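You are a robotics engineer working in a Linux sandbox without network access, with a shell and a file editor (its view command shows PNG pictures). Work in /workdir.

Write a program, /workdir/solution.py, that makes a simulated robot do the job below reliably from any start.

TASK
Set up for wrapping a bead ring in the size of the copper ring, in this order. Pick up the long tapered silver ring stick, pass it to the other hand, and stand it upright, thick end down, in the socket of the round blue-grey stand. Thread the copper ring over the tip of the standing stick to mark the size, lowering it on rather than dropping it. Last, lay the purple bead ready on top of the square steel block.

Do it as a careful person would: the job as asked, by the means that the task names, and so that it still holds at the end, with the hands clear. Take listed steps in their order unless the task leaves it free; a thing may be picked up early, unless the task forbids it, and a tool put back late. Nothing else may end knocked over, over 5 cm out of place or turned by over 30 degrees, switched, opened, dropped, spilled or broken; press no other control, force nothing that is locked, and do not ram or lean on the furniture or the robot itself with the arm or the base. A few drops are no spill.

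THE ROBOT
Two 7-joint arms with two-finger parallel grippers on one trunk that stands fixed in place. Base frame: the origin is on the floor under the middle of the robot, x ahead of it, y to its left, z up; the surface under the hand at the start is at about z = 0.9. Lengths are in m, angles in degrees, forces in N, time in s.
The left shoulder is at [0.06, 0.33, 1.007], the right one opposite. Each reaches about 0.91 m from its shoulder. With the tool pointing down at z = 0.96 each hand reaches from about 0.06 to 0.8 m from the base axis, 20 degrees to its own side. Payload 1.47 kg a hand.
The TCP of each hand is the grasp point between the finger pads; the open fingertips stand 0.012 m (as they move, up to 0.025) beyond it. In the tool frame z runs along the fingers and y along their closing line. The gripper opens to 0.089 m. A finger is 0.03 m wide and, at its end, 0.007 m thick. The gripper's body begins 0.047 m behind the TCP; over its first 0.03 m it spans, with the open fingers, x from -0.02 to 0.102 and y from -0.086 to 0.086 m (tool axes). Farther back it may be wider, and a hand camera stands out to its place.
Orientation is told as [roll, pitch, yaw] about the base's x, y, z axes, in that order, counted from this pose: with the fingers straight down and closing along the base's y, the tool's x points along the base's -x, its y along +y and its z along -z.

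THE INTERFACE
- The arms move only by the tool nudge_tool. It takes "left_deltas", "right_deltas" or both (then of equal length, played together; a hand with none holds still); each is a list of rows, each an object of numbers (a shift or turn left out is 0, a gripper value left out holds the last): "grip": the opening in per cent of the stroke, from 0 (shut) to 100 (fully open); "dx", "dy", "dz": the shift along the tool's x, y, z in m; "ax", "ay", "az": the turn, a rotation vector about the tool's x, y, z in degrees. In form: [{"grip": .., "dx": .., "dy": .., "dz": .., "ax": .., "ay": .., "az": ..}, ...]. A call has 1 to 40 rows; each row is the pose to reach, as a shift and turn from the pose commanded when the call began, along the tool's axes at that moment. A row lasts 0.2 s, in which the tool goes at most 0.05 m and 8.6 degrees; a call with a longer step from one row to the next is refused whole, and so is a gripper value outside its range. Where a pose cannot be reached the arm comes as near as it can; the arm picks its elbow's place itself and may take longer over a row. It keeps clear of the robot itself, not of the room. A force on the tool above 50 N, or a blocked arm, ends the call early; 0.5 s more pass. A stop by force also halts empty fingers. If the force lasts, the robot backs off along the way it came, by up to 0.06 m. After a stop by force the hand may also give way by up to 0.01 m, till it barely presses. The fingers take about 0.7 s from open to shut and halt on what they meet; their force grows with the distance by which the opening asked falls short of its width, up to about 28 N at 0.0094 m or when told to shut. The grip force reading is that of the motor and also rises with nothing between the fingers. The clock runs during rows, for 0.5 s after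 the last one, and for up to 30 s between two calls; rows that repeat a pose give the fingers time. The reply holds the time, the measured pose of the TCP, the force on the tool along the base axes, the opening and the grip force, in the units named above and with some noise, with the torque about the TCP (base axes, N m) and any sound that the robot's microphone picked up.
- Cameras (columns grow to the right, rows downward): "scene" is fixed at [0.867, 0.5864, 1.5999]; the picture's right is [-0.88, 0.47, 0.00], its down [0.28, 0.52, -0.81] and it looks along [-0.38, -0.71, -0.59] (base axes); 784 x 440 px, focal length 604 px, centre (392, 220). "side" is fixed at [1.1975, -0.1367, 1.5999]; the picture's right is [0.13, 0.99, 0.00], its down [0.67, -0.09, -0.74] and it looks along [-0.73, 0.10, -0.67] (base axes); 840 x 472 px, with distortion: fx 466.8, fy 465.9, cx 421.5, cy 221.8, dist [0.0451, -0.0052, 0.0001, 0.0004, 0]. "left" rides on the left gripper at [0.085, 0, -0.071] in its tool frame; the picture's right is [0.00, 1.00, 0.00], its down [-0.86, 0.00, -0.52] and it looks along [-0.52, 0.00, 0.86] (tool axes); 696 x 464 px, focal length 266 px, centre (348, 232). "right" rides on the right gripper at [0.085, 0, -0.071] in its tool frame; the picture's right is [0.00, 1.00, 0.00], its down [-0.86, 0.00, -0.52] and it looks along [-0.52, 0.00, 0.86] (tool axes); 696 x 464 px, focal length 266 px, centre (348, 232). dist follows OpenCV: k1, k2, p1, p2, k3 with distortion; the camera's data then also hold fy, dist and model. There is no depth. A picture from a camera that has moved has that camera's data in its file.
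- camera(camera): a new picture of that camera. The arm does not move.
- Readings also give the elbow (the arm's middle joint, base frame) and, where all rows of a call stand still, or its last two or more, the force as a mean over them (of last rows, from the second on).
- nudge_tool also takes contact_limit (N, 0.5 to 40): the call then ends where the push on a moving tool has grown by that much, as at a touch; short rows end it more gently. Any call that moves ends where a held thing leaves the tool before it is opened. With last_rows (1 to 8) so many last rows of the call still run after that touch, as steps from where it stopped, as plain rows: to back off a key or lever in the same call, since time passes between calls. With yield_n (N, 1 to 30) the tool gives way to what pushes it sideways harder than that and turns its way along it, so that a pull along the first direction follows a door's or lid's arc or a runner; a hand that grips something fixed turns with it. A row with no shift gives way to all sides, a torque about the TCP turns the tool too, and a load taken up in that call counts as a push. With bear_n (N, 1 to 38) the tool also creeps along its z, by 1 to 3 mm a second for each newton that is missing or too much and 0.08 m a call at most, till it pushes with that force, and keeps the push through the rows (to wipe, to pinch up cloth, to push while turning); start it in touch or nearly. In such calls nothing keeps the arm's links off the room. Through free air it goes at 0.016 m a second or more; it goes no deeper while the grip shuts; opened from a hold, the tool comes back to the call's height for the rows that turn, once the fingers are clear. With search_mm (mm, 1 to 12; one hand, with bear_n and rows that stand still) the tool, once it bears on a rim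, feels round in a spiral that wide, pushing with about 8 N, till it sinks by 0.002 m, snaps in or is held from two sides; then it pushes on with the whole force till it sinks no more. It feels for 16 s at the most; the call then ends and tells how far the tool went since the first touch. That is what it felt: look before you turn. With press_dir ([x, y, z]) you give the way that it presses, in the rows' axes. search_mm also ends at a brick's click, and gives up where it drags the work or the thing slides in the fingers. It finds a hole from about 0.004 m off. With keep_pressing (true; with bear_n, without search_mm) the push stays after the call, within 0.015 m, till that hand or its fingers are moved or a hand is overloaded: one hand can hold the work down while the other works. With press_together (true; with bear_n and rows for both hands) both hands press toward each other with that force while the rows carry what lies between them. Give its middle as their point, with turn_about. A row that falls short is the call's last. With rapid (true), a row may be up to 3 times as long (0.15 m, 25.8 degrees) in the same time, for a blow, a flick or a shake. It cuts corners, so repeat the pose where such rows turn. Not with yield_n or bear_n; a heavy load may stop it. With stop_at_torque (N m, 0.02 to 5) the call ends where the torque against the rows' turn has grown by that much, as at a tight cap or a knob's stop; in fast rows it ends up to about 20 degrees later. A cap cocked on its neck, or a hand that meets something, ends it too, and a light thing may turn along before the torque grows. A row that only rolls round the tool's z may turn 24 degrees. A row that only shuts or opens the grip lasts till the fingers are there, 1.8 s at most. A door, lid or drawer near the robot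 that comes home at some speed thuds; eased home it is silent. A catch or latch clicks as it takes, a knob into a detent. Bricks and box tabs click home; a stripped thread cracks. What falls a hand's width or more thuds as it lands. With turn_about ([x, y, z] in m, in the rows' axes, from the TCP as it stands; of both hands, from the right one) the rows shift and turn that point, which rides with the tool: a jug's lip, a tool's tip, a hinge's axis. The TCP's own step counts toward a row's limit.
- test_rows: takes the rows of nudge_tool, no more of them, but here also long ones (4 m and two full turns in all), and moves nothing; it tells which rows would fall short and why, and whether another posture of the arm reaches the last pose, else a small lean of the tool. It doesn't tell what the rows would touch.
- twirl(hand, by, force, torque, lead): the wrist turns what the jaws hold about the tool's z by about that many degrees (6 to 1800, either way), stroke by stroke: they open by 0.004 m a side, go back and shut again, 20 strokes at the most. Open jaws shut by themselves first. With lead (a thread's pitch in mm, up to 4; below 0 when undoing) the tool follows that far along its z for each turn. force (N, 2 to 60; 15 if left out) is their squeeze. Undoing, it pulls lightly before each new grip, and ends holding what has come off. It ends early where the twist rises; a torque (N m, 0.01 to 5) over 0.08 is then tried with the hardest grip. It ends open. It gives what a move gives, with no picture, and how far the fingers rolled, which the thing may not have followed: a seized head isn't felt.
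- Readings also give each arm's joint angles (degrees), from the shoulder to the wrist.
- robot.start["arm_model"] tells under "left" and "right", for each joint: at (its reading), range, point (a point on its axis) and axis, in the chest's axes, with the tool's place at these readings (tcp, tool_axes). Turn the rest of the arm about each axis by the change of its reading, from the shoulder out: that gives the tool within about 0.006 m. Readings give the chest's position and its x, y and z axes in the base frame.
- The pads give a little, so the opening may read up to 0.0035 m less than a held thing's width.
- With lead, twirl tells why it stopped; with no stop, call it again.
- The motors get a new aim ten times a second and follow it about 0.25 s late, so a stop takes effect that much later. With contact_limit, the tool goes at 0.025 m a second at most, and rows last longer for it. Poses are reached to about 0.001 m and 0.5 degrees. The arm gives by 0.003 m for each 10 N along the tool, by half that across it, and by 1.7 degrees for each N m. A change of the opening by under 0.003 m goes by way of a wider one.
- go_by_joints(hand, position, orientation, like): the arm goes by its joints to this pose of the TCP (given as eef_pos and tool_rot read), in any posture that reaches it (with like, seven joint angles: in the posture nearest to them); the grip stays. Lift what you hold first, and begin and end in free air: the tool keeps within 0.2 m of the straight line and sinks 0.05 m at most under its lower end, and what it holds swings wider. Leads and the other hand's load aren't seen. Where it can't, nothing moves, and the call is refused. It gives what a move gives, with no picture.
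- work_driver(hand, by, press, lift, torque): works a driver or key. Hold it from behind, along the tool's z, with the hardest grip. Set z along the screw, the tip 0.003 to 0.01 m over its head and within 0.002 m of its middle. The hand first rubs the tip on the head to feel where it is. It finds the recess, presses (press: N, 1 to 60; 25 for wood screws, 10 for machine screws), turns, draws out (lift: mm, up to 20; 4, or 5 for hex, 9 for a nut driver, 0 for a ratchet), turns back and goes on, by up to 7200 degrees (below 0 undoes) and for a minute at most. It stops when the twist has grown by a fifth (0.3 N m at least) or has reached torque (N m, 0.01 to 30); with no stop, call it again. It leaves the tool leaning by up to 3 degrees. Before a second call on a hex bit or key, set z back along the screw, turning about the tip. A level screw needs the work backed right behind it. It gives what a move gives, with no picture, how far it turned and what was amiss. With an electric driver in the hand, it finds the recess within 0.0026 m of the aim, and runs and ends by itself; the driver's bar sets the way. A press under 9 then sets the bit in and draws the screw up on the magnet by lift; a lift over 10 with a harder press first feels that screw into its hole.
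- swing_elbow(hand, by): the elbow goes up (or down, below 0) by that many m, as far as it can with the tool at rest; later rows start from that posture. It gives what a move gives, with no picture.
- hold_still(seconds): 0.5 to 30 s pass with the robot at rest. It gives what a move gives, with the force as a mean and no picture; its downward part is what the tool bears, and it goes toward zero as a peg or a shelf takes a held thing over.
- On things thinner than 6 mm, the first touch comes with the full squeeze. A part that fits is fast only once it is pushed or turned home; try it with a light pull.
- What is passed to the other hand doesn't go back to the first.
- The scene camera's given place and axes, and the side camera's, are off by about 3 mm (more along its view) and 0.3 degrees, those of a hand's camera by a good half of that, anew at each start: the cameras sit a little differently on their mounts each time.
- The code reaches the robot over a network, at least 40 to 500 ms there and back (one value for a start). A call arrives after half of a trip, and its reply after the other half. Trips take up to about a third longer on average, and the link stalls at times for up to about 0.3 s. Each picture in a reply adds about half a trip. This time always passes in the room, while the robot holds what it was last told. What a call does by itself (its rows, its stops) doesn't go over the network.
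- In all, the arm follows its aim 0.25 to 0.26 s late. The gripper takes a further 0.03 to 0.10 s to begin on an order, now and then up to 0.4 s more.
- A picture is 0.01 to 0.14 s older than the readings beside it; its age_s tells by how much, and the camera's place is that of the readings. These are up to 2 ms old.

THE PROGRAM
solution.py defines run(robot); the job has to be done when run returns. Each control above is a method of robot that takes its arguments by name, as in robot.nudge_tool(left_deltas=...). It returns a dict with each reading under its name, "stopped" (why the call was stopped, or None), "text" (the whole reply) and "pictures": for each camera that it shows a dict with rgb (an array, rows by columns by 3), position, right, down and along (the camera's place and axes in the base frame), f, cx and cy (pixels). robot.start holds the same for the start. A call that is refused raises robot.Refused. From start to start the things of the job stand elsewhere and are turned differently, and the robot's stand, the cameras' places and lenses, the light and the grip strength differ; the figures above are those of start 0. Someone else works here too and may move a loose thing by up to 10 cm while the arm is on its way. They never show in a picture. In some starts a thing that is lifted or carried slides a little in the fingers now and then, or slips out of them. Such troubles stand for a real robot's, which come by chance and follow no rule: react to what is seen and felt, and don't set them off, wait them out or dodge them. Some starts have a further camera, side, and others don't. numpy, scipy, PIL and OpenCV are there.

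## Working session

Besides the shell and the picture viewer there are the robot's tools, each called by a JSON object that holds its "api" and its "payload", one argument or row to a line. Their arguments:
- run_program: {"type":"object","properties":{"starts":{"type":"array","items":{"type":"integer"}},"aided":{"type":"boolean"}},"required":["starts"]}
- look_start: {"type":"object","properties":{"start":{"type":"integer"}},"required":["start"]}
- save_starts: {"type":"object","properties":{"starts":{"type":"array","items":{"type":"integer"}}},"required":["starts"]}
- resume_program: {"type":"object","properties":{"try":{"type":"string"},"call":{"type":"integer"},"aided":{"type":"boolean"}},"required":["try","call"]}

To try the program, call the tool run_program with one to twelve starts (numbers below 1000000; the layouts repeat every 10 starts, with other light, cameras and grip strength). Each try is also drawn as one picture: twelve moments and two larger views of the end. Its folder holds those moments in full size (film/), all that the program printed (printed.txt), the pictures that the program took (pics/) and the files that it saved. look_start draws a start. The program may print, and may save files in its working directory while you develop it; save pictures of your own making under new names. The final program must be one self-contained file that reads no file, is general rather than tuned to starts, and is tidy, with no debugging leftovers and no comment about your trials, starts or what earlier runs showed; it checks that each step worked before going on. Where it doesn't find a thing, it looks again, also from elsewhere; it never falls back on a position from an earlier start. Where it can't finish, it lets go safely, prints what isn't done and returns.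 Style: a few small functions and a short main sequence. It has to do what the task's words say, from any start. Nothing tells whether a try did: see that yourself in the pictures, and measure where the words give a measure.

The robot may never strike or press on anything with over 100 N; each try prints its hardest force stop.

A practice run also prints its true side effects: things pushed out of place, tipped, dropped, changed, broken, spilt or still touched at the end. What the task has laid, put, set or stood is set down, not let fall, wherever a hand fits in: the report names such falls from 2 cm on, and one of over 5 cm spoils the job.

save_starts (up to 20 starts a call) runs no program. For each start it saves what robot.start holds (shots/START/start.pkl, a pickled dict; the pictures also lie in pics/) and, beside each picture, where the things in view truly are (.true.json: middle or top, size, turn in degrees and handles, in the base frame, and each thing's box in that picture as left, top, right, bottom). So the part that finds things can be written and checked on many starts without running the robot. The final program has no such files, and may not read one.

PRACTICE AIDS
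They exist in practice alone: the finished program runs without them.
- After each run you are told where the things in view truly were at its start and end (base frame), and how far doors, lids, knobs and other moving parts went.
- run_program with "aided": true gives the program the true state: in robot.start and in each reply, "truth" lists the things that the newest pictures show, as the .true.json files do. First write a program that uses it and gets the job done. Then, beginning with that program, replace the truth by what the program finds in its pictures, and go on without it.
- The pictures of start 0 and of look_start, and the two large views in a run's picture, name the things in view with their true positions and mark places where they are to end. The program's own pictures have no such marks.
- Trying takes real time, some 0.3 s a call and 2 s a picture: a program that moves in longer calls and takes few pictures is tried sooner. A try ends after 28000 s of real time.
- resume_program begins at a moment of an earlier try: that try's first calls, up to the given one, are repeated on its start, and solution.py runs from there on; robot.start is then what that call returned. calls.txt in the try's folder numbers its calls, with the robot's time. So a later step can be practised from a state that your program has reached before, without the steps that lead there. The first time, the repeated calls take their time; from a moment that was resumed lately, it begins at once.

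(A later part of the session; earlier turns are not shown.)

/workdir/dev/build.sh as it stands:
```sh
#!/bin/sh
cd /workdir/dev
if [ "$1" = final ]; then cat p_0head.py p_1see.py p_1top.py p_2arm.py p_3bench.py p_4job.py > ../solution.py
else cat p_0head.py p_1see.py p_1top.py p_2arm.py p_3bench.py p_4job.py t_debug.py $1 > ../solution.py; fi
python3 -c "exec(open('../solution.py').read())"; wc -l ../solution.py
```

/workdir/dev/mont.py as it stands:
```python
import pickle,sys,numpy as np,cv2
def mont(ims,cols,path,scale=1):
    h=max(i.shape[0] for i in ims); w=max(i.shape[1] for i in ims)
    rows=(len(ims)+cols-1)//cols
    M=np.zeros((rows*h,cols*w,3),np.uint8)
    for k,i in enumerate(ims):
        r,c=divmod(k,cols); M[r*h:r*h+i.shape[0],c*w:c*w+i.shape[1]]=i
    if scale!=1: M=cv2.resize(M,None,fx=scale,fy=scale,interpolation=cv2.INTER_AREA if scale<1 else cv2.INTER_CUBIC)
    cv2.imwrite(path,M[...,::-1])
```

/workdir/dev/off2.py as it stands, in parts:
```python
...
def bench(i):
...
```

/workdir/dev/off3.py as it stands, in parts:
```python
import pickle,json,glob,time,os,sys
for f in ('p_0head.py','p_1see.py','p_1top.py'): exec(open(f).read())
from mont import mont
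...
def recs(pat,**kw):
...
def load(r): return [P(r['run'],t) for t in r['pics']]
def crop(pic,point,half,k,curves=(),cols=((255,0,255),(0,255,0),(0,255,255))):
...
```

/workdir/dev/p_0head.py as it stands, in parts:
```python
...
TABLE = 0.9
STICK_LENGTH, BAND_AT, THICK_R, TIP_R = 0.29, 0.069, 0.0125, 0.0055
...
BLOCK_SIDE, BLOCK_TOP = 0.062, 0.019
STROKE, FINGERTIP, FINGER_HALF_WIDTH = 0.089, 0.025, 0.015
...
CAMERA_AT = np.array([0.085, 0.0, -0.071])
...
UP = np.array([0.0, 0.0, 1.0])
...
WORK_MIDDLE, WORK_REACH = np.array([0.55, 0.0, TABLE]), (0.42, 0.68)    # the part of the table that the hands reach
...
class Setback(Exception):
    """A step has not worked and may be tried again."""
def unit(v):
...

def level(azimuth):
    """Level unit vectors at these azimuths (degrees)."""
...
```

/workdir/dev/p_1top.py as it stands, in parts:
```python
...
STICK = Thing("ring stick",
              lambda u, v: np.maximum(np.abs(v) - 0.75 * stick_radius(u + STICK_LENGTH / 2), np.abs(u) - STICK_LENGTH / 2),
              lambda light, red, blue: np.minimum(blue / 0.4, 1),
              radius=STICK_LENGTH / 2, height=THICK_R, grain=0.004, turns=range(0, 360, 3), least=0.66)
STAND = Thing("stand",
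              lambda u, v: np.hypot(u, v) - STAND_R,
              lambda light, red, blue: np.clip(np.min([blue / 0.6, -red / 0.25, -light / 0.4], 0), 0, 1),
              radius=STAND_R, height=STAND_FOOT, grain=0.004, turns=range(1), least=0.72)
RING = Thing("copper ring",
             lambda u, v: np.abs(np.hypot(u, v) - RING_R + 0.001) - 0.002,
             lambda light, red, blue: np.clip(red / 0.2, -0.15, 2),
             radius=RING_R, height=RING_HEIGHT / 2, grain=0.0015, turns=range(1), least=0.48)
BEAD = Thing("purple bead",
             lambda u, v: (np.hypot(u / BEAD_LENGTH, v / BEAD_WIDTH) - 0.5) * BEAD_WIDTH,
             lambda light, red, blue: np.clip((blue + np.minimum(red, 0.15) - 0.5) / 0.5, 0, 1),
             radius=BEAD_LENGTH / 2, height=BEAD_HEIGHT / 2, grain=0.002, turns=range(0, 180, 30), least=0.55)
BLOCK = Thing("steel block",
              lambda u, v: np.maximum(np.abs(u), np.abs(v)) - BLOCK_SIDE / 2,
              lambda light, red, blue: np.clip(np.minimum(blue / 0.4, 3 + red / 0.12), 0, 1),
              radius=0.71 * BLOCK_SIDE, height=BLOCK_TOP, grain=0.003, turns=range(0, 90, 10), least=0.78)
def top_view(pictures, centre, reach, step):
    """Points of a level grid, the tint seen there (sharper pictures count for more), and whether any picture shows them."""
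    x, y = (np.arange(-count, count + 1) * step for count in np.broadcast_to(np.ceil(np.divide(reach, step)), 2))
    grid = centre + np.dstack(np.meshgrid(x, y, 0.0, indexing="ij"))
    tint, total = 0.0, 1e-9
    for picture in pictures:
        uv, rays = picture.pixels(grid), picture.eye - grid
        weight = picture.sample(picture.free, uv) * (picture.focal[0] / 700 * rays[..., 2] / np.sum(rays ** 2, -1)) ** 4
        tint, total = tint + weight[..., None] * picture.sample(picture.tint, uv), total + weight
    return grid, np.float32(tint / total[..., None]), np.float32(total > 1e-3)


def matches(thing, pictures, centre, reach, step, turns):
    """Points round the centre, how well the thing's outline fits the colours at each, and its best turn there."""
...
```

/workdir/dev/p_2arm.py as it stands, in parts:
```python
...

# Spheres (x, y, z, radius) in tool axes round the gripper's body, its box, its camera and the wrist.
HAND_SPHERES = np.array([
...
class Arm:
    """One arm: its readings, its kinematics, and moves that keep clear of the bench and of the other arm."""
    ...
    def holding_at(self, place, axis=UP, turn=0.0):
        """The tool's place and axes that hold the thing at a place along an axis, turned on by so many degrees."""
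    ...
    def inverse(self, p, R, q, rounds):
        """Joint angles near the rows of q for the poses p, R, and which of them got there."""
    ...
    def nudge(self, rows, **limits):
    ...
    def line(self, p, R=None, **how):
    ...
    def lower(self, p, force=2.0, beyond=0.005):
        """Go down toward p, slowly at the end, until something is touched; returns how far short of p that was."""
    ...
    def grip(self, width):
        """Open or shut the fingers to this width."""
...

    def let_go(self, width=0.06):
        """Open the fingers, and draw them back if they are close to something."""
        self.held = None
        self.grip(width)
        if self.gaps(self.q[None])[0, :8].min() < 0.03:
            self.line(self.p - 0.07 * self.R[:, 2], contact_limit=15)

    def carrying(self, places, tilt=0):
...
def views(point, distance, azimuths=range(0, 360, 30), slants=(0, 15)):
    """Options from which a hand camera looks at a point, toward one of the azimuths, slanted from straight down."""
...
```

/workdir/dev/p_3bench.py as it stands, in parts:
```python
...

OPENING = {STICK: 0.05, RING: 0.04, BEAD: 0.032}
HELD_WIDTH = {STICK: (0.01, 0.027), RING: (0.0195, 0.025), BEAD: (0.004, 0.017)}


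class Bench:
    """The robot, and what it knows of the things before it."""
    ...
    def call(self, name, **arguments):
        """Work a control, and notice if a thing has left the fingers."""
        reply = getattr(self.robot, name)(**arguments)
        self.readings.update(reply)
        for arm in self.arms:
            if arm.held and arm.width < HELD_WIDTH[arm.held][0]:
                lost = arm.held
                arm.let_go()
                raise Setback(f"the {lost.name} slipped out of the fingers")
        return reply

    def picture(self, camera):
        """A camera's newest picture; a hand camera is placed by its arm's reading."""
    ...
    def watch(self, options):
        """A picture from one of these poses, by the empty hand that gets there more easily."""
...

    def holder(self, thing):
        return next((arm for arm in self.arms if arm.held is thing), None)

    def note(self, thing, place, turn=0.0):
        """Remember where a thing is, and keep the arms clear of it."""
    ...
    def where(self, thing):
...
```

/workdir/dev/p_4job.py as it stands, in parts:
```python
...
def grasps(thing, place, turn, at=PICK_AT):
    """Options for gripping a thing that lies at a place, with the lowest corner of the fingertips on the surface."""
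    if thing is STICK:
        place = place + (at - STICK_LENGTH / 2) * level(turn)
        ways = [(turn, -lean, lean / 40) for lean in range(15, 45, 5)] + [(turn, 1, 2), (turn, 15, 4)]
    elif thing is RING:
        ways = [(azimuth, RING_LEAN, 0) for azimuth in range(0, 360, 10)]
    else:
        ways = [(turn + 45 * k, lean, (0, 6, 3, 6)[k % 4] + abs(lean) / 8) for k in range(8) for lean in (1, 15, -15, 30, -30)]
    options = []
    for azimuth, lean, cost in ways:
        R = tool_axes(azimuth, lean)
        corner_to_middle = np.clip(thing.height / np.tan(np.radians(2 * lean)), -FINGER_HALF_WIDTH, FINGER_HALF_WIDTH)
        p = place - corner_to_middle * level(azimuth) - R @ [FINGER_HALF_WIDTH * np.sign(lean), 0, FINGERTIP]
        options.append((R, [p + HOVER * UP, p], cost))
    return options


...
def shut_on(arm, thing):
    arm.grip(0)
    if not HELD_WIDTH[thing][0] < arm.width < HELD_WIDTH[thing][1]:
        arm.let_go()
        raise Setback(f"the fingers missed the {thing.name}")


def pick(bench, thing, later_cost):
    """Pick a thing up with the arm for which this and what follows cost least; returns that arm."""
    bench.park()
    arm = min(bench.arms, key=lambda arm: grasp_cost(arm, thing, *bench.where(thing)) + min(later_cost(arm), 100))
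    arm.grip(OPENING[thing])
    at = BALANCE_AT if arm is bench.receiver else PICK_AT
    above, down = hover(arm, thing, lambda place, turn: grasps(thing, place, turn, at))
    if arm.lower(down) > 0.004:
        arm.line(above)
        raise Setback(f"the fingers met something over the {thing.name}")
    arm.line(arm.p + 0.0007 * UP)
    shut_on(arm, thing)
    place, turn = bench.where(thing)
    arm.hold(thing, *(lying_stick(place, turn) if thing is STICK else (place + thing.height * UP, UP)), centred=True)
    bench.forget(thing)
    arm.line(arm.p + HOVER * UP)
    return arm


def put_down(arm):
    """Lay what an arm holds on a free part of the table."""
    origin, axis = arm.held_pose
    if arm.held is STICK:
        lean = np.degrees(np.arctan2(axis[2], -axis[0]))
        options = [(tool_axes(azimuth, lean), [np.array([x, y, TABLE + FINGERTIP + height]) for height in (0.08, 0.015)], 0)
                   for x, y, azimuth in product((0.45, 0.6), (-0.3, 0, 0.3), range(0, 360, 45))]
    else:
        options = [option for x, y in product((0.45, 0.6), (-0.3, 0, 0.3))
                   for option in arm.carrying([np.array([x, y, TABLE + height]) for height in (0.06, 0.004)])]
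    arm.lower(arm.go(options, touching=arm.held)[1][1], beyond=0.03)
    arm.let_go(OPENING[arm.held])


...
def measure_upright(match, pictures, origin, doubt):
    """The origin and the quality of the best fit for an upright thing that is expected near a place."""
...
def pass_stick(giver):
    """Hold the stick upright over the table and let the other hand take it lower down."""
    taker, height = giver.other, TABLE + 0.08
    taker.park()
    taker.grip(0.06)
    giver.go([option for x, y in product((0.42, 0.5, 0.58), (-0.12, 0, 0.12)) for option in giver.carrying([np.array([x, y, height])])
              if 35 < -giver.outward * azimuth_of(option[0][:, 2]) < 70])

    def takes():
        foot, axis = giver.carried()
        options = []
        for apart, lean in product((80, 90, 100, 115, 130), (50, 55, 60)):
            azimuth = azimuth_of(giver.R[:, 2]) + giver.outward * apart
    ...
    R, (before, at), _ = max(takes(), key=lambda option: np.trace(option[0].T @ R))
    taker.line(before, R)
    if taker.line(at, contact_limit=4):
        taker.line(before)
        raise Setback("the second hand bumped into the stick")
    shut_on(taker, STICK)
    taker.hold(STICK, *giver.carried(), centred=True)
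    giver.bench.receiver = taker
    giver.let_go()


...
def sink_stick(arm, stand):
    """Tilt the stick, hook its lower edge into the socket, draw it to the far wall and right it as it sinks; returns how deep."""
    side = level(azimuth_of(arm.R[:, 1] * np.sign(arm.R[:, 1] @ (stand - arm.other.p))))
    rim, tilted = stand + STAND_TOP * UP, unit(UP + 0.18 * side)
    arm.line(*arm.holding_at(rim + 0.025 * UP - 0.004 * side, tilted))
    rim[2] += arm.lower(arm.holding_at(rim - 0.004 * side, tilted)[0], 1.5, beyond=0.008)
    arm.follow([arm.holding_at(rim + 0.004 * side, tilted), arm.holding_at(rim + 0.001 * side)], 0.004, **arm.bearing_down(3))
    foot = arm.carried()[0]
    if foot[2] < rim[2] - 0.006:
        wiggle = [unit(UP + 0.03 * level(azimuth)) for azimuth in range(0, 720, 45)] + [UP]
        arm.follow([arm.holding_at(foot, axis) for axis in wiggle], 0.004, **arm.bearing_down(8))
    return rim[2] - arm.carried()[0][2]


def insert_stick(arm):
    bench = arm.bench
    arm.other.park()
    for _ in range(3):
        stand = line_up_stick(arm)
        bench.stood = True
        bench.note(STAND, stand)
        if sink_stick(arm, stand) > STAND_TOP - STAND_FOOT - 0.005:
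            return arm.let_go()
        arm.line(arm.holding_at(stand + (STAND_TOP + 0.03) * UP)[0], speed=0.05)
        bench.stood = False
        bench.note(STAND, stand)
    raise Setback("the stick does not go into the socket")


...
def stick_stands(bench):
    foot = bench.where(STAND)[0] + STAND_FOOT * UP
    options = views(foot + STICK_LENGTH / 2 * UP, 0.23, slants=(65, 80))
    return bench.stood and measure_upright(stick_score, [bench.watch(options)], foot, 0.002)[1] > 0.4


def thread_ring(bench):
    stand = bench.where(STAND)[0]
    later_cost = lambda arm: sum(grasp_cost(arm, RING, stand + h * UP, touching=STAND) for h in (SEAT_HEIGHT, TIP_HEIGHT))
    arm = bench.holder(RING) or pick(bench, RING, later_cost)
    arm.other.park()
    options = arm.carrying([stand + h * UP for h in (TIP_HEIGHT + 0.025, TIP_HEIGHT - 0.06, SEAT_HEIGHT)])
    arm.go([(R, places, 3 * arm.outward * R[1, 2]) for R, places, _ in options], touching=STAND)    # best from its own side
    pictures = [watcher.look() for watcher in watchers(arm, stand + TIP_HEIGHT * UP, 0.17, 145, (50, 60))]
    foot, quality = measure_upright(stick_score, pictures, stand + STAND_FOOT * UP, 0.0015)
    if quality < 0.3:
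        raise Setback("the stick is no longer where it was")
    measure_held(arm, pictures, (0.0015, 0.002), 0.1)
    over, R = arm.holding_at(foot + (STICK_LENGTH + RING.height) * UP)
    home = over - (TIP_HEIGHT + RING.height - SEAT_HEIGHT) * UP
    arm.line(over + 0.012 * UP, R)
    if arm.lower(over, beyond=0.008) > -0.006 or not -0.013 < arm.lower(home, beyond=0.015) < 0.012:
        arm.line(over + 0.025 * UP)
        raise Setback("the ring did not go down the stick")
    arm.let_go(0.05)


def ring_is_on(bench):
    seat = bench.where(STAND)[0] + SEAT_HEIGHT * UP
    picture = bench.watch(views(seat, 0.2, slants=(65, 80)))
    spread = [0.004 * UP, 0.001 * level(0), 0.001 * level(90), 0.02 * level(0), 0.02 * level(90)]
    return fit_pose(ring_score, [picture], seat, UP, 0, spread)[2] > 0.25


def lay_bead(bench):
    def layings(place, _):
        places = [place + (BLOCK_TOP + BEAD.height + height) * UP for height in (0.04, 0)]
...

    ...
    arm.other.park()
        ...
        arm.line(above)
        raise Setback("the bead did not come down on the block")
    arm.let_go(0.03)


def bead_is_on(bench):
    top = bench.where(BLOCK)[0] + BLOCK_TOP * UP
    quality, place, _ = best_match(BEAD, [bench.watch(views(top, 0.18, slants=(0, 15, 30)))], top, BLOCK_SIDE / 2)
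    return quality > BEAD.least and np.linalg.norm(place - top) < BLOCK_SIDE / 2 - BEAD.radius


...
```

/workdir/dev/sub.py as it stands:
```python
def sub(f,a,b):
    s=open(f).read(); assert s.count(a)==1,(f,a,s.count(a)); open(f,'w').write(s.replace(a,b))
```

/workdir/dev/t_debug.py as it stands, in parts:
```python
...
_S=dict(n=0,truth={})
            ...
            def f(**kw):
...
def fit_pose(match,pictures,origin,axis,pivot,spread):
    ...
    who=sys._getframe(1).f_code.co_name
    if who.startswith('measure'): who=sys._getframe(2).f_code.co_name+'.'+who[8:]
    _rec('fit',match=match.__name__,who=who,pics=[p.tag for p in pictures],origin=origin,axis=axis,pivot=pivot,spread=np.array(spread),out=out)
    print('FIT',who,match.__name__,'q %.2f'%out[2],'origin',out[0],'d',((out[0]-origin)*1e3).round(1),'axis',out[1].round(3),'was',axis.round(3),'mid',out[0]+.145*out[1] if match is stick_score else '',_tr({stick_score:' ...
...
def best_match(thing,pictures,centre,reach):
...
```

```bash
cd /workdir; dev/lg 019_start104 98 145 f | grep -v go_by | cut -c1-220; echo; dev/lg 019_start105 112 145 f | cut -c1-200; python3 dev/stats.py '019_*'
```

```text
 plan left grasp_cost <lambda> cost 4.9 0.7s
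 plan left grasp_cost <lambda> cost 8.3 0.6s
 plan right grasp_cost <lambda> cost 6.5 0.5s
 plan right grasp_cost <lambda> cost 0.7 0.7s
 99 nudge r t235.0 [0.1998, -0.62, 1.2506] [0.1, 0.0, -120.0] F [-0.08, -0.17, 0.15] w 0.0323 q [ -30 -21 -23 88 -9 112 -114]
 plan right go hover cost 6.7 0.7s
 103 camera right
MATCH purple bead q 0.88 [0.486 0.0355 0.9 ] 67.5 1
 plan right go hover cost 5.9 0.6s
 105 nudge r t244.7 [0.487, 0.0381, 0.936] [0.1, 15.1, -112.4] F [0.17, -0.12, -0.02] w 0.0323 q [-13 18 56 113 -12 43 -20]
 106 nudge r t246.9 [0.4874, 0.0388, 0.928] [0.1, 15.1, -112.4] F [0.4, 0.0, 0.5] w 0.0323 q [-13 19 55 114 -13 42 -20] stopped in row 8 (right hand): TOUCH
 107 nudge r t248.0 [0.4873, 0.0385, 0.929] [0.1, 15.1, -112.4] F [0.23, 0.1, -0.09] w 0.0323 q [-13 19 55 114 -13 42 -20]
 108 nudge r t249.5 [0.4882, 0.0383, 0.9309] [0.1, 15.1, -112.4] F [-0.41, -0.82, 3.25] w 0.0 q [-13 19 55 113 -12 43 -20] stopped in row 3 (right hand): the held thing left the tool
 109 nudge r t251.3 [0.4881, 0.0381, 0.9308] [0.1, 15.0, -112.4] F [0.34, -0.06, 0.24] w 0.06 q [-13 19 55 113 -12 43 -20]
 110 nudge r t255.0 [0.4811, 0.0225, 0.9986] [0.2, 14.9, -112.7] F [1.34, 2.54, -0.7] w 0.0597 q [-20 9 60 110 -1 52 -27]
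SETBACK the fingers missed the purple bead
Setback: the fingers missed the purple bead.
 plan left <lambda> watch cost 1.2 0.4s
 plan right <lambda> watch cost 0.1 0.4s
 plan right go watch cost 0.1 0.5s
 112 camera right
MATCH purple bead q 0.00 [ 0.4812 -0.0778 0.919 ] -30.0 1
 plan right go park cost 0.4 0.5s
 115 camera scene
 116 camera side
 plan left <lambda> watch cost 0.4 0.2s
 plan right <lambda> watch cost inf 0.2s
 plan left go watch cost 0.4 0.2s
 119 camera left
 plan left <lambda> watch cost inf 0.2s
 plan right <lambda> watch cost 0.3 0.3s
 plan right go watch cost 0.3 0.2s
 121 camera right
 plan left <lambda> watch cost 0.3 0.5s
 plan right <lambda> watch cost inf 0.2s
 plan left go watch cost 0.3 0.5s
 124 camera left
 plan left <lambda> watch cost inf 0.2s
 plan right <lambda> watch cost 0.3 0.5s
 plan right go watch cost 0.3 0.5s
 127 camera right
MATCH steel block q 0.90 [ 0.5192 -0.0398 0.9 ] 15.0 6
MATCH purple bead q 0.85 [0.481 0.0475 0.9 ] 90.0 6
 plan left go park cost 0.3 0.5s
 plan right go park cost 0.4 0.5s
 plan left grasp_cost <lambda> cost 5.1 0.7s
 plan left grasp_cost <lambda> cost 8.5 0.5s
 plan right grasp_cost <lambda> cost 6.5 0.4s
 plan right grasp_cost <lambda> cost 0.7 0.7s
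 132 nudge r t289.4 [0.2001, -0.6198, 1.2503] [-0.1, 0.2, 120.1] F [0.05, 0.14, -0.1] w 0.0319 q [-21 -23 -28 88 -11 112 9]
 plan right go hover cost 6.0 0.4s
 136 camera right
MATCH purple bead q 0.79 [0.4815 0.0475 0.9 ] 82.5 1
 plan right go hover cost 5.5 0.5s
 140 nudge r t307.0 [0.4815, 0.0509, 0.9357] [-0.2, 14.9, -97.6] F [0.3, -0.19, -0.34] w 0.0319 q [-28 51 86 106 -50 62 -11]
 141 nudge r t309.2 [0.4827, 0.0504, 0.928] [-0.2, 14.8, -97.6] F [0.7, 0.4, 0.5] w 0.0319 q [-28 52 85 107 -50 61 -11] stopped in row 8 (right hand): TOUCH
 142 nudge r t310.4 [0.4827, 0.0504, 0.928] [-0.2, 14.9, -97.6] F [-0.05, 0.36, 0.05] w 0.0319 q [-28 52 85 107 -50 61 -11]
 143 nudge r t311.9 [0.4822, 0.0501, 0.9283] [-0.2, 14.8, -97.6] F [0.14, -0.18, 0.4] w 0.0117 q [-28 51 85 107 -50 61 -11]
 144 nudge r t313.5 [0.4824, 0.0487, 0.9892] [-0.1, 14.9, -97.5] F [0.03, -0.09, 0.4] w 0.0117 q [-29 48 90 102 -45 68 -13]
 plan right go hover cost 0.1 0.8s

 112 camera left
MATCH steel block q 0.87 [0.619 0.123 0.9 ] 37.5 1
 plan left go hover cost 0.0 1.0s
 113 go_by l t300.7 [0.6202, 0.1221, 0.9846] [0.1, -1.1, 120.2] F [-0.7, 0.4, -0.1] w 0.0113 q [ 31 26 -14 80 6 76 -43]
 114 nudge l t303.2 [0.6191, 0.1219, 0.9519] [0.1, -1.2, 120.2] F [0.04, 0.41, -0.01] w 0.0113 q [ 31 27 -13 84 6 71 -43]
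 115 nudge l t305.8 [0.6186, 0.1224, 0.9444] [0.1, -1.2, 120.3] F [0.3, 0.6, 0.8] w 0.0113 q [ 31 27 -13 85 6 70 -43] stopped in row 9 (left hand): TOUCH
 116 nudge l t307.4 [0.6186, 0.1224, 0.9444] [0.1, -1.2, 120.3] F [-0.12, 0.05, 0.09] w 0.0296 q [ 31 27 -13 85 6 70 -43]
 117 nudge l t311.4 [0.6206, 0.1209, 1.0134] [0.1, -1.1, 120.3] F [-0.03, 0.35, -0.47] w 0.0296 q [ 30 26 -13 74 5 81 -42]
 plan left <lambda> watch cost 0.1 0.6s
 plan right <lambda> watch cost 0.8 0.3s
 plan left go watch cost 0.1 0.5s
 118 go_by l t314.2 [0.6187, 0.1286, 1.02] [0.0, -10.1, 90.0] F [-0.2, -0.1, 0.9] w 0.0296 q [ 30 28 -9 70 -5 86 -68]
 119 camera left
MATCH purple bead q 0.35 [0.619 0.1245 0.919 ] 105.0 1
 plan left go park cost 0.4 0.8s
 120 go_by l t318.0 [0.4999, 0.4529, 1.2005] [-4.9, -10.1, 121.3] F [-1.1, -0.5, 0.4] w 0.0296 q [ 13 0 -22 79 -11 100 -70]
 121 go_by l t320.3 [0.2012, 0.62, 1.2496] [0.1, 0.0, 150.0] F [-0.2, 0.5, -1.0] w 0.0296 q [ -4 -27 -36 87 -17 115 -74]
 122 camera scene
 123 camera side
 plan left <lambda> watch cost 0.3 0.3s
 plan right <lambda> watch cost inf 0.2s
 plan left go watch cost 0.3 0.3s
 124 go_by l t325.4 [0.624, 0.2603, 1.184] [0.0, 19.9, -179.8] F [0.3, 0.6, -0.4] w 0.0296 q [ 17 5 -10 82 -2 73 8]
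 125 camera left
 plan left <lambda> watch cost inf 0.2s
 plan right <lambda> watch cost 0.4 0.3s
 plan right go watch cost 0.4 0.3s
 126 go_by r t329.7 [0.4597, -0.5158, 1.2378] [11.6, 3.6, -149.6] F [0.0, 0.3, 0.1] w 0.0596 q [ -3 -10 -16 85 -8 93 -51]
 127 go_by r t331.9 [0.6236, -0.2597, 1.1843] [0.1, 20.1, -180.0] F [0.7, -0.1, 0.5] w 0.0596 q [ 9 4 -1 83 -3 73 8]
 128 camera right
 plan left <lambda> watch cost 0.4 1.1s
 plan right <lambda> watch cost inf 0.3s
 plan left go watch cost 0.4 1.0s
 129 go_by l t337.1 [0.4388, 0.243, 1.2257] [2.9, 19.0, 179.8] F [1.0, 0.3, 0.0] w 0.0296 q [ 19 -27 -3 106 -4 82 15]
 130 go_by l t338.7 [0.2743, 0.2594, 1.1842] [0.0, 20.2, 179.8] F [-0.5, -0.6, -0.6] w 0.0296 q [ 21 -59 3 129 -5 91 22]
 131 camera left
 plan left <lambda> watch cost inf 0.4s
 plan right <lambda> watch cost 0.4 0.8s
 plan right go watch cost 0.4 0.7s
 132 go_by r t343.6 [0.4388, -0.2463, 1.2281] [-1.3, 19.6, -179.5] F [0.2, -0.4, 0.4] w 0.0596 q [ 11 -27 2 106 -2 82 12]
 133 go_by r t345.2 [0.2746, -0.2599, 1.1841] [0.0, 20.2, 179.9] F [-0.1, 0.0, -0.4] w 0.0596 q [ 14 -59 5 129 -1 90 17]
 134 camera right
MATCH steel block q 0.89 [0.619 0.1245 0.9 ] 37.5 6
MATCH purple bead q 0.74 [0.615 0.1165 0.9 ] 105.0 6
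 plan left go park cost 0.4 1.2s
 135 go_by l t351.5 [0.2924, 0.4431, 1.2363] [4.9, 10.3, -153.0] F [-0.7, 0.1, -1.1] w 0.0296 q [ 16 -46 -19 108 -15 104 22]
 136 go_by l t352.9 [0.1994, 0.6194, 1.2502] [0.3, 0.0, -120.0] F [0.1, 0.3, 0.2] w 0.0296 q [ 9 -32 -40 86 -23 117 22]
 plan right go park cost 0.4 1.0s
 137 go_by r t356.2 [0.2922, -0.4425, 1.2361] [-5.4, 10.4, 153.0] F [0.5, 1.0, -0.1] w 0.0596 q [ 6 -44 -16 108 -10 103 17]
 138 go_by r t357.6 [0.1995, -0.6197, 1.2494] [-0.3, -0.2, 120.0] F [-0.4, 0.4, 0.3] w 0.0596 q [ 0 -29 -38 87 -19 115 18]
 plan left grasp_cost <lambda> cost inf 1.3s
 plan left grasp_cost <lambda> cost 1.1 1.1s
 plan right grasp_cost <lambda> cost inf 0.4s
 plan right grasp_cost <lambda> cost 3.6 0.4s
 139 nudge l t363.0 [0.1999, 0.6202, 1.2498] [0.1, 0.1, -120.1] F [0.32, 0.05, -0.06] w 0.0314 q [ 9 -32 -40 86 -23 117 22]
 plan left go hover cost inf 1.2s
SETBACK the left arm has no room or reach
Setback: the left arm has no room or reach.
 plan left <lambda> watch cost 0.4 0.6s
 plan right <lambda> watch cost 0.5 0.3s
 plan left go watch cost 0.4 0.6s
 140 go_by l t367.1 [0.489, 0.4294, 1.194] [-4.5, 7.3, -152.5] F [-0.4, -0.6, 0.3] w 0.0314 q [ 23 -9 -28 89 -11 93 22]
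 141 go_by l t368.8 [0.5865, 0.1236, 1.0135] [-0.2, 4.5, -179.9] F [-0.1, 0.1, -0.8] w 0.0314 q [ 33 14 -13 93 1 69 21]
 142 camera left
MATCH purple bead q 0.89 [0.619 0.1235 0.919 ] 112.5 1
 plan left go park cost 0.4 0.9s
 143 go_by l t372.5 [0.4932, 0.4382, 1.1838] [-4.1, 6.3, -152.1] F [1.1, -0.7, -0.1] w 0.0314 q [ 18 -7 -26 90 -9 92 20]
 144 go_by l t374.1 [0.2, 0.6193, 1.2501] [0.2, 0.3, -120.1] F [0.6, -0.6, 0.3] w 0.0314 q [ -1 -29 -37 87 -18 115 17]
ring stick survey          n  10 med 0.79 max 0.82  low: 0.77(102@16) 0.77(109@17) 0.78(103@17) 0.78(106@16)
stand survey               n  10 med 0.90 max 0.92  low: 0.86(109@17) 0.89(102@16) 0.90(104@16) 0.90(107@17)
copper ring survey         n  11 med 0.66 max 0.79  low: 0.42(102@16) 0.58(102@32) 0.58(106@16) 0.64(108@16)
purple bead survey         n  13 med 0.75 max 0.87  low: 0.42(108@16) 0.56(109@17) 0.61(108@32) 0.68(102@16)
steel block survey         n  12 med 0.89 max 0.91  low: 0.81(102@16) 0.85(109@17) 0.87(101@17) 0.89(105@16)
ring stick close           n  14 med 0.84 max 0.87  low: 0.80(100@25) 0.80(109@26) 0.81(106@26) 0.81(102@39)
pass_stick.held            n  10 med 1.31 max 1.48  low: 1.22(108@53) 1.25(104@38) 1.28(106@39) 1.30(105@38)
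line_up_stick.upright      n  11 med 0.42 max 0.47  low: 0.33(108@70) 0.36(109@54) 0.38(109@57) 0.40(107@58)
line_up_stick.held         n  13 med 1.01 max 1.33  low: 0.79(108@70) 0.80(108@70) 0.80(108@70) 0.93(101@58)
stick_stands.upright       n  10 med 1.88 max 2.04  low: 1.27(102@80) 1.38(108@79) 1.70(105@62) 1.73(104@61)
copper ring close          n  10 med 0.76 max 0.78  low: 0.70(104@71) 0.72(100@71) 0.74(103@75) 0.75(106@72)
thread_ring.upright        n  10 med 0.92 max 1.04  low: 0.78(109@87) 0.83(102@104) 0.85(101@92) 0.87(107@91)
thread_ring.held           n  10 med 0.52 max 0.62  low: 0.46(108@103) 0.47(102@104) 0.48(101@92) 0.49(107@91)
ring_is_on                 n  10 med 0.46 max 0.58  low: 0.41(108@112) 0.43(107@100) 0.44(105@94) 0.45(101@101)
purple bead close          n  11 med 0.88 max 0.89  low: 0.75(105@103) 0.79(104@136) 0.81(106@105) 0.86(101@109)
steel block close          n  10 med 0.92 max 0.93  low: 0.87(105@112) 0.90(101@119) 0.91(107@117) 0.92(106@114)
purple bead check          n  12 med 0.86 max 0.89  low: 0.00(104@112) 0.35(105@119) 0.84(109@126) 0.84(107@124)
```

```bash
cd /workdir/dev; cat > moved.py <<'E'
import sys,pickle,glob,numpy as np,os
np.set_printoptions(precision=3,suppress=True)
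for pat in sys.argv[1:]:
  for run in sorted(glob.glob(f'/workdir/runs/{pat}')):
    if not os.path.exists(run+'/rec.pkl'): continue
    last={}; out=[]
    for r in pickle.load(open(run+'/rec.pkl','rb')):
        if r['kind']=='match' and not (np.isscalar(r['reach']) and r['reach']<.05):
            p=r['out'][1]; t=r['thing']
            if t in last and np.linalg.norm((p-last[t])[1 if 'stick' in t else 0:])>.008: out.append(f"{t}@{r['n']} {last[t][:2]}->{p[:2]} q{r['out'][0]:.2f}")
            last[t]=p
        if r['kind']=='fit' and r['who'].endswith('held'):
            d=np.linalg.norm(r['out'][0]-r['origin'])*1e3; a=np.degrees(np.arccos(min(1,r['out'][1]@r['axis'])))
            if d>3.5 or a>(3 if 'stick' in r['match'] else 8): out.append(f"{r['who']}@{r['n']} {d:.1f}mm {a:.0f}deg q{r['out'][2]:.2f}")
    if out: print(run.split('/')[-1],'; '.join(out))
E
python3 moved.py '017_*' '019_*'
cat > v8.py <<'E'
exec(open('off3.py').read())
ims=[]
for r in recs('019_start105',thing='purple bead',n=119): p=load(r)[0]; ims+= [p.raw, cv2.resize(crop(p,np.array([.619,.124,.919]),(87,58),4),(696,464))]
for pat,t,pos in (('019_start102','copper ring',[.289,.252,.903]),('019_start108','purple bead',[.212,-.161,.903]),('019_start109','purple bead',[.442,-.434,.903])):
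    r=next(recs(pat,thing=t)); print(r['out'],r['pics'])
    row=[crop(p,np.array(pos),29,4) for p in load(r)]; row+=[row[0]*0]*(6-len(row)); ims.append(np.hstack(row))
cv2.imwrite('a.png',np.vstack([np.hstack(ims[:2])]+ims[2:])[...,::-1])
E
python3 v8.py
```

```text
017_start30 line_up_stick.held@56 13.9mm 1deg q0.49; line_up_stick.held@56 15.5mm 1deg q0.49; line_up_stick.held@66 12.5mm 7deg q0.40; line_up_stick.held@66 14.0mm 2deg q0.55
017_start32 line_up_stick.held@54 12.4mm 0deg q0.57
017_start36 pass_stick.held@38 37.0mm 15deg q1.27
017_start37 pass_stick.held@40 24.7mm 10deg q1.19
019_start104 pass_stick.held@38 8.7mm 3deg q1.25; purple bead@127 [0.486 0.036]->[0.481 0.048] q0.85
019_start105 purple bead@134 [ 0.202 -0.151]->[0.615 0.117] q0.74
019_start106 pass_stick.held@39 15.5mm 1deg q1.28
019_start108 pass_stick.held@53 7.6mm 3deg q1.22
019_start109 pass_stick.held@40 4.1mm 0deg q1.31; line_up_stick.held@54 4.6mm 0deg q1.20
(np.float32(0.4228992), array([0.2845, 0.2482, 0.9   ]), np.float64(-1.0)) ['s003_scene.pkl', 's004_side.pkl', 's007_left.pkl', 's010_right.pkl', 's013_left.pkl', 's016_right.pkl']
(np.float32(0.42379177), array([ 0.212, -0.163,  0.9  ]), np.float64(105.0)) ['s003_scene.pkl', 's004_side.pkl', 's007_left.pkl', 's010_right.pkl', 's013_left.pkl', 's016_right.pkl']
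(np.float32(0.56377196), array([ 0.447, -0.439,  0.9  ]), np.float64(120.0)) ['s004_scene.pkl', 's005_side.pkl', 's008_left.pkl', 's011_right.pkl', 's014_left.pkl', 's017_right.pkl']
```

View /workdir/dev/a.png

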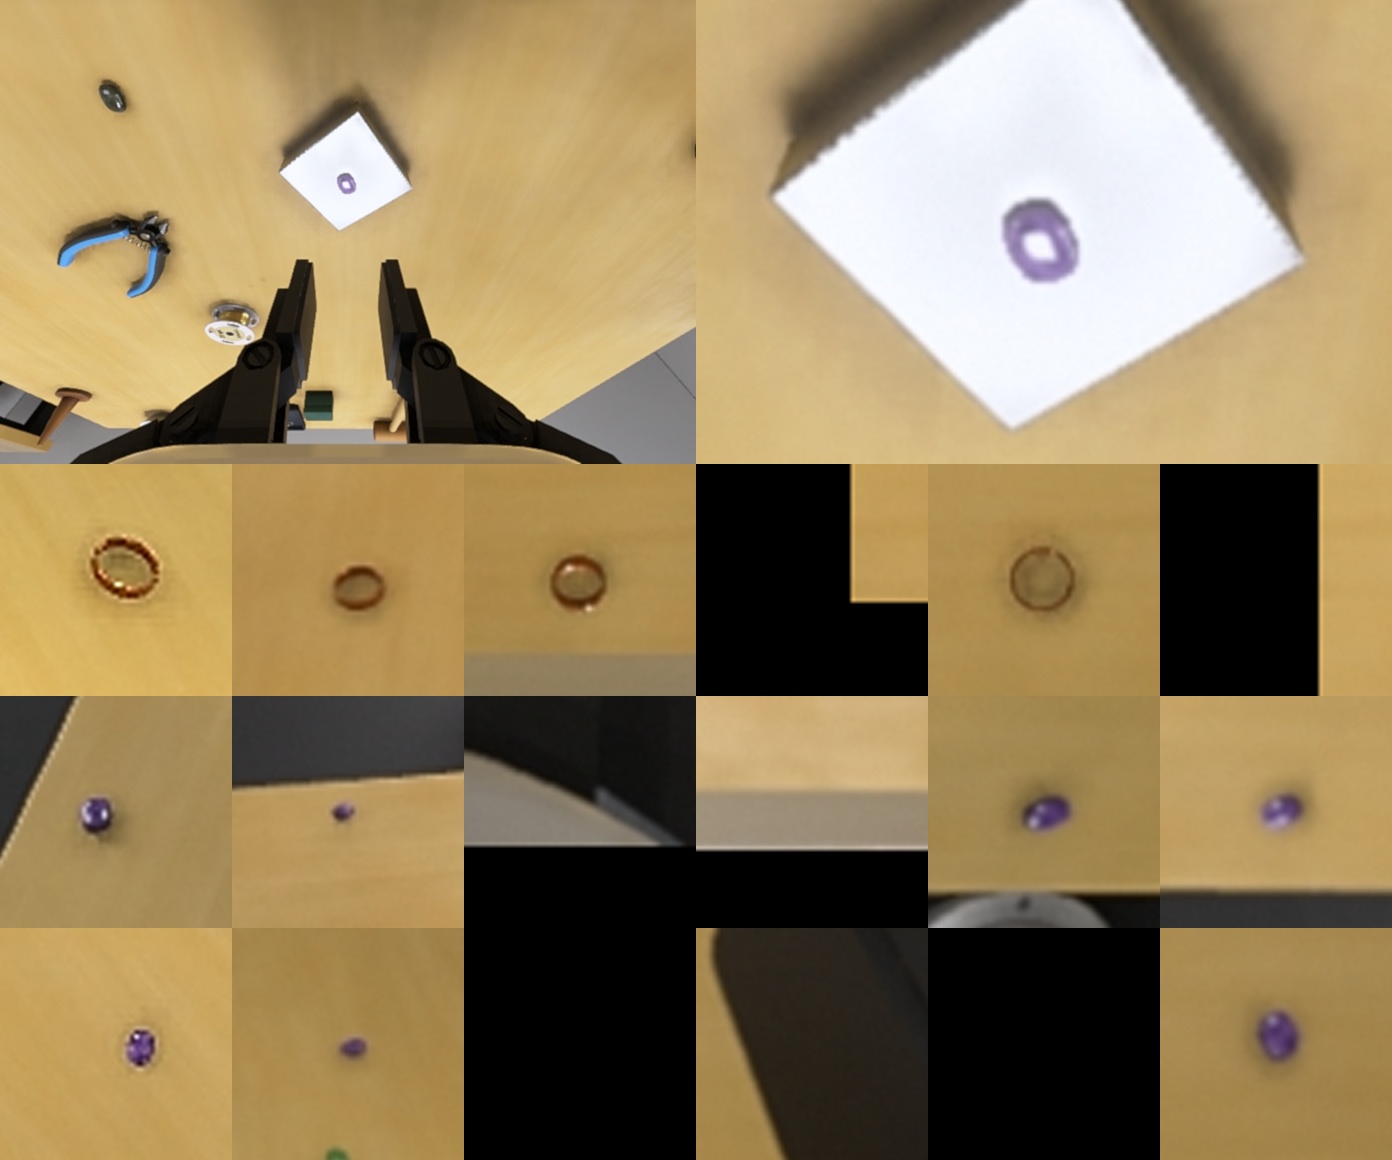

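```bash
cd /workdir/dev; cat > truthlay.py <<'E'
import numpy as np
LAY={0:((.737,-.086),(.35,.08),(.362,.162),(.206,-.213),(.586,-.002)),1:((.787,-.236),(.4,-.07),(.454,.058),(.417,-.375),(.711,-.11)),2:((.737,-.086),(.35,.08),(.289,.252),(.272,-.245),(.534,-.078)),3:((.787,.264),(.4,.43),(.477,.375),(.439,.223),(.612,.072)),4:((.787,-.136),(.4,.03),(.29,.192),(.486,.036),(.52,-.04)),5:((.737,-.086),(.35,.08),(.305,.24),(.202,-.151),(.619,.124)),6:((.737,-.086),(.35,.08),(.4,.234),(.263,.05),(.496,-.239)),7:((.787,-.236),(.4,-.07),(.259,-.099),(.369,-.165),(.581,-.174)),8:((.737,-.086),(.35,.08),(.378,.192),(.212,-.161),(.493,-.223)),9:((.787,-.236),(.4,-.07),(.41,.218),(.442,-.434),(.504,-.067))}
E
cat > v9.py <<'E'
exec(open('off3.py').read())
from truthlay import LAY
src=open('p_1top.py').read()
V={'cur':src,'nofocal':src.replace("picture.focal[0] / 700 *","0.38 *"),'sqrt':src.replace("picture.focal[0] / 700 *","np.sqrt(picture.focal[0] * 266) / 700 *")}
S=[(r['name'],load(r)) for pat in sys.argv[2:] for r in recs(pat,thing='stand') if r['n']<22]
print(len(S))
for name in sys.argv[1].split(','):
    exec(V[name]); T=[STICK,STAND,RING,BEAD,BLOCK]
    for k,t in enumerate(T):
        if t is STICK: continue
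        good=[];bad=[]
        for nm,pics in S:
            true=np.r_[LAY[int(nm[-1])][k],TABLE]
            pl,sc,_=matches(t,pics,WORK_MIDDLE,WORK_REACH,t.grain,t.turns)
            near=np.linalg.norm(pl-true,axis=-1)<t.radius+.01
            good.append((sc[near].max(),nm[-3:])); f=np.where(near,-1,sc); i=np.unravel_index(f.argmax(),f.shape); bad.append((f.max(),nm[-3:],*pl[i][:2]))
        good.sort(); bad.sort(reverse=True)
        print(name,t.name,'true med %.2f'%np.median([g[0] for g in good]),' '.join('%.2f(%s)'%g for g in good[:3]),'| false',' '.join('%.2f(%s %.2f %.2f)'%g for g in bad[:3]))
E
(timeout 550 python3 v9.py cur '017_*' '019_*' > o1.txt; timeout 300 python3 v9.py sqrt '017_*' '019_*' >> o1.txt) & timeout 550 python3 v9.py nofocal '017_*' '019_*'; wait; cat o1.txt
```

```text
20
nofocal stand true med 0.89 0.86(104) 0.86(107) 0.87(t37) | false 0.65(t33 0.97 -0.30) 0.61(t32 0.93 -0.65) 0.57(t38 0.93 -0.65)
nofocal copper ring true med 0.74 0.61(102) 0.62(t34) 0.63(106) | false 0.39(104 0.84 0.67) 0.35(100 0.94 -0.00) 0.34(109 0.54 0.61)
nofocal purple bead true med 0.79 0.65(108) 0.71(t34) 0.72(107) | false 0.01(103 0.63 -0.42) 0.00(t33 0.58 -0.44) 0.00(t32 0.21 -0.41)
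nofocal steel block true med 0.88 0.81(101) 0.85(t37) 0.86(107) | false 0.71(t32 0.92 -0.64) 0.69(t30 0.75 0.32) 0.69(107 0.80 0.17)
20
cur stand true med 0.89 0.85(109) 0.87(t37) 0.87(t39) | false 0.60(t33 0.97 -0.29) 0.59(108 0.92 -0.64) 0.54(t30 0.93 -0.66)
cur copper ring true med 0.70 0.41(102) 0.57(106) 0.59(t34) | false 0.34(t31 0.56 0.42) 0.34(109 0.54 0.61) 0.34(107 0.54 0.61)
cur purple bead true med 0.75 0.42(108) 0.55(109) 0.68(102) | false 0.01(103 0.63 -0.42) 0.00(t33 0.63 -0.42) 0.00(100 0.20 -0.09)
cur steel block true med 0.88 0.80(102) 0.84(109) 0.85(t33) | false 0.74(t36 0.91 -0.64) 0.71(108 0.90 -0.63) 0.71(107 0.80 0.17)
20
sqrt stand true med 0.90 0.86(107) 0.87(104) 0.87(t37) | false 0.60(t33 0.97 -0.29) 0.57(t38 0.93 -0.65) 0.55(108 0.92 -0.64)
sqrt copper ring true med 0.74 0.58(102) 0.61(t34) 0.62(106) | false 0.38(104 0.84 0.67) 0.34(100 0.94 -0.00) 0.34(109 0.54 0.61)
sqrt purple bead true med 0.77 0.61(108) 0.70(t34) 0.72(107) | false 0.01(103 0.63 -0.42) 0.00(t33 0.58 -0.44) 0.00(t30 0.21 -0.02)
sqrt steel block true med 0.88 0.82(101) 0.85(102) 0.85(t37) | false 0.72(t36 0.91 -0.64) 0.71(106 0.93 -0.65) 0.69(107 0.80 0.17)
```

```bash
cd /workdir/dev; python3 - <<'E'
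from sub import sub
sub('p_1top.py','(picture.focal[0] / 700 * rays[..., 2] / np.sum(rays ** 2, -1)) ** 4','(rays[..., 2] / np.sum(rays ** 2, -1)) ** 4')
sub('p_1top.py','np.float32(total > 1e-3)','np.float32(total > 0.02)')
sub('p_1top.py','(sharper pictures count for more)','(near, steep views count for more)')
sub('p_1top.py','least=0.55','least=0.4')
sub('p_2arm.py','''    def let_go(self, width=0.06):
        """Open the fingers, and draw them back if they are close to something."""
        self.held = None
        self.grip(width)
        if self.gaps(self.q[None])[0, :8].min() < 0.03:
            self.line(self.p - 0.07 * self.R[:, 2], contact_limit=15)
''','''    def let_go(self, thing):
        """Open the fingers and, if they are close to anything, draw them up or back to where there is most room."""
        self.held = None
        self.grip(OPENING[thing])
        ends = self.p + 0.07 * unit(np.linspace(UP, -self.R[:, 2], 3))
        gaps = self.gaps(self.inverse(ends, self.R, np.tile(self.q, (3, 1)), 10)[0])
        if self.gaps(self.q[None])[0, :8].min() < 0.03:
            self.line(ends[np.argmin(np.sum(np.exp(-gaps / 0.01), 1))], contact_limit=10)
''')
sub('p_3bench.py','''OPENING = {STICK: 0.05, RING: 0.04, BEAD: 0.032}
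HELD_WIDTH = {STICK: (0.01, 0.027), RING: (0.0195, 0.025), BEAD: (0.004, 0.017)}


''','')
sub('p_2arm.py','''# Spheres (x, y''','''OPENING = {STICK: 0.055, RING: 0.04, BEAD: 0.032}
HELD_WIDTH = {STICK: (0.01, 0.027), RING: (0.0195, 0.025), BEAD: (0.004, 0.017)}

# Spheres (x, y''')
sub('p_3bench.py','''            if arm.held and arm.width < HELD_WIDTH[arm.held][0]:
                lost = arm.held
                arm.let_go()
                raise Setback(f"the {lost.name} slipped out of the fingers")
''','''            thing = arm.held
            if thing and (arm.width < HELD_WIDTH[thing][0] or "left the tool" in str(reply.get("stopped"))):
                arm.let_go(thing)
                raise Setback(f"the {thing.name} slipped out of the fingers")
''')
sub('p_3bench.py','''    def holder(self''','''    def shows(self, test, options):
        """Whether a picture from one of these poses passes a test; glare can spoil a view, so up to three are taken."""
        for _ in range(3):
            picture = self.watch(options)
            if test(picture):
                return True
            options = [(R, places, cost) for R, places, cost in options if np.linalg.norm(places[0] + R @ CAMERA_AT - picture.eye) > 0.07]
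        return False

    def holder(self''')
f='p_4job.py'
sub(f,'''        corner_to_middle = np.clip(thing.height / np.tan(np.radians(2 * lean)), -FINGER_HALF_WIDTH, FINGER_HALF_WIDTH)
''','''        corner_to_middle = np.clip(0.6 * thing.height / np.tan(np.radians(2 * lean)), -FINGER_HALF_WIDTH, FINGER_HALF_WIDTH)
''')
sub(f,'''        arm.let_go()
        raise Setback(f"the fingers missed''','''        arm.let_go(thing)
        raise Setback(f"the fingers missed''')
sub(f,'''    arm.line(arm.p + 0.0007 * UP)
''','')
sub(f,'arm.let_go(OPENING[arm.held])','arm.let_go(arm.held)')
sub(f,'taker.grip(0.06)','taker.grip(OPENING[STICK])')
sub(f,'giver.let_go()','giver.let_go(STICK)')
sub(f,'return arm.let_go()','return arm.let_go(STICK)')
sub(f,'arm.let_go(0.05)','arm.let_go(RING)')
sub(f,'arm.let_go(0.03)','arm.let_go(BEAD)')
sub(f,'''    rim[2] += arm.lower(arm.holding_at(rim - 0.004 * side, tilted)[0], 1.5, beyond=0.008)
''','''    touched = arm.lower(arm.holding_at(rim - 0.004 * side, tilted)[0], 1.5, beyond=0.012)
    if abs(touched) > 0.009:
        return 0.0
    rim[2] += touched
''')
sub(f,'''    options = views(foot + STICK_LENGTH / 2 * UP, 0.23, slants=(65, 80))
    return bench.stood and measure_upright(stick_score, [bench.watch(options)], foot, 0.002)[1] > 0.4
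''','''    return bench.stood and bench.shows(lambda picture: measure_upright(stick_score, [picture], foot, 0.002)[1] > 0.8,
                                       views(foot + STICK_LENGTH / 2 * UP, 0.23, slants=(65, 80)))
''')
sub(f,'''    picture = bench.watch(views(seat, 0.2, slants=(65, 80)))
''','')
sub(f,'''    return fit_pose(ring_score, [picture], seat, UP, 0, spread)[2] > 0.25
''','''    return bench.shows(lambda picture: fit_pose(ring_score, [picture], seat, UP, 0, spread)[2] > 0.25,
                       views(seat, 0.2, slants=(65, 80)))
''')
sub(f,'''    quality, place, _ = best_match(BEAD, [bench.watch(views(top, 0.18, slants=(0, 15, 30)))], top, BLOCK_SIDE / 2)
    return quality > BEAD.least and np.linalg.norm(place - top) < BLOCK_SIDE / 2 - BEAD.radius
''','''
    def on_top(picture):
        quality, place, _ = best_match(BEAD, [picture], top, BLOCK_SIDE / 2)
        return quality > BEAD.least and np.linalg.norm(place - top) < BLOCK_SIDE / 2 - BEAD.radius

    return bench.shows(on_top, views(top, 0.18, slants=(0, 15, 30)))
''')
sub('t_debug.py',"""    if who.startswith('measure'): who=sys._getframe(2).f_code.co_name+'.'+who[8:]
""","""    if who=='<lambda>': who='ring_is_on'
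    if who.startswith('measure'): who=sys._getframe(2).f_code.co_name.replace('<lambda>','stick_stands')+'.'+who[8:]
""")
E
cat > x_fault.py <<'E'

# dev-only fault injection, chosen by layout
from truthlay_inline import *
E
python3 - <<'E'
lay=open('/workdir/dev/truthlay.py').read().split('\n')[1]
open('/workdir/dev/x_fault.py','w').write('''
# dev-only fault injection, chosen by layout
'''+lay+'''
FAULTS={0:['stale'],1:['stale'],2:['stale'],3:['stale'],4:['giver:1'],5:['giver:3'],6:['taker:1'],7:['taker:2','bead:1'],8:['ring:1','bead:2'],9:['ring:3']}
_F=dict(f=None,count={})
_survey=Bench.survey
def _fsurvey(self,things):
    _survey(self,things)
    if _F['f'] is None:
        k=min(LAY,key=lambda k:np.linalg.norm(np.array(LAY[k][2])-self.places[RING][0][:2])); _F['f']=list(FAULTS[k]); print('FAULTS',k,_F['f'])
        _S.setdefault('sb',[]).append(str(_F['f']))
        if 'stale' in _F['f']:
            rng=np.random.default_rng(int(self.readings['time']*10))
            for t in (STICK,STAND,RING,BEAD,BLOCK):
                p,turn=self.places[t]; d=rng.uniform(.06,.1)*level(rng.uniform(100,260) if t is STICK else rng.uniform(0,360)); self.note(t,p+d,turn+rng.uniform(-20,20)); print('STALE',t.name,d)
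Bench.survey=_fsurvey
_stride=Arm.stride
def _fstride(self,a,b,halvings=2):
    if self.held and _F['f']:
        kind={STICK:'taker' if self is self.bench.receiver else 'giver',RING:'ring',BEAD:'bead'}[self.held]
        n=_F['count'][kind]=_F['count'].get(kind,0)+1
        if f'{kind}:{n}' in _F['f']:
            print('FAULT drop',kind,self.p); rows=[{'grip':100*(self.width+.008)/STROKE}]*4+[{'grip':0}]*4
            self.nudge(rows)
    return _stride(self,a,b,halvings)
Arm.stride=_fstride
''')
E
./build.sh x_fault.py
```

```text
1129 ../solution.py
```

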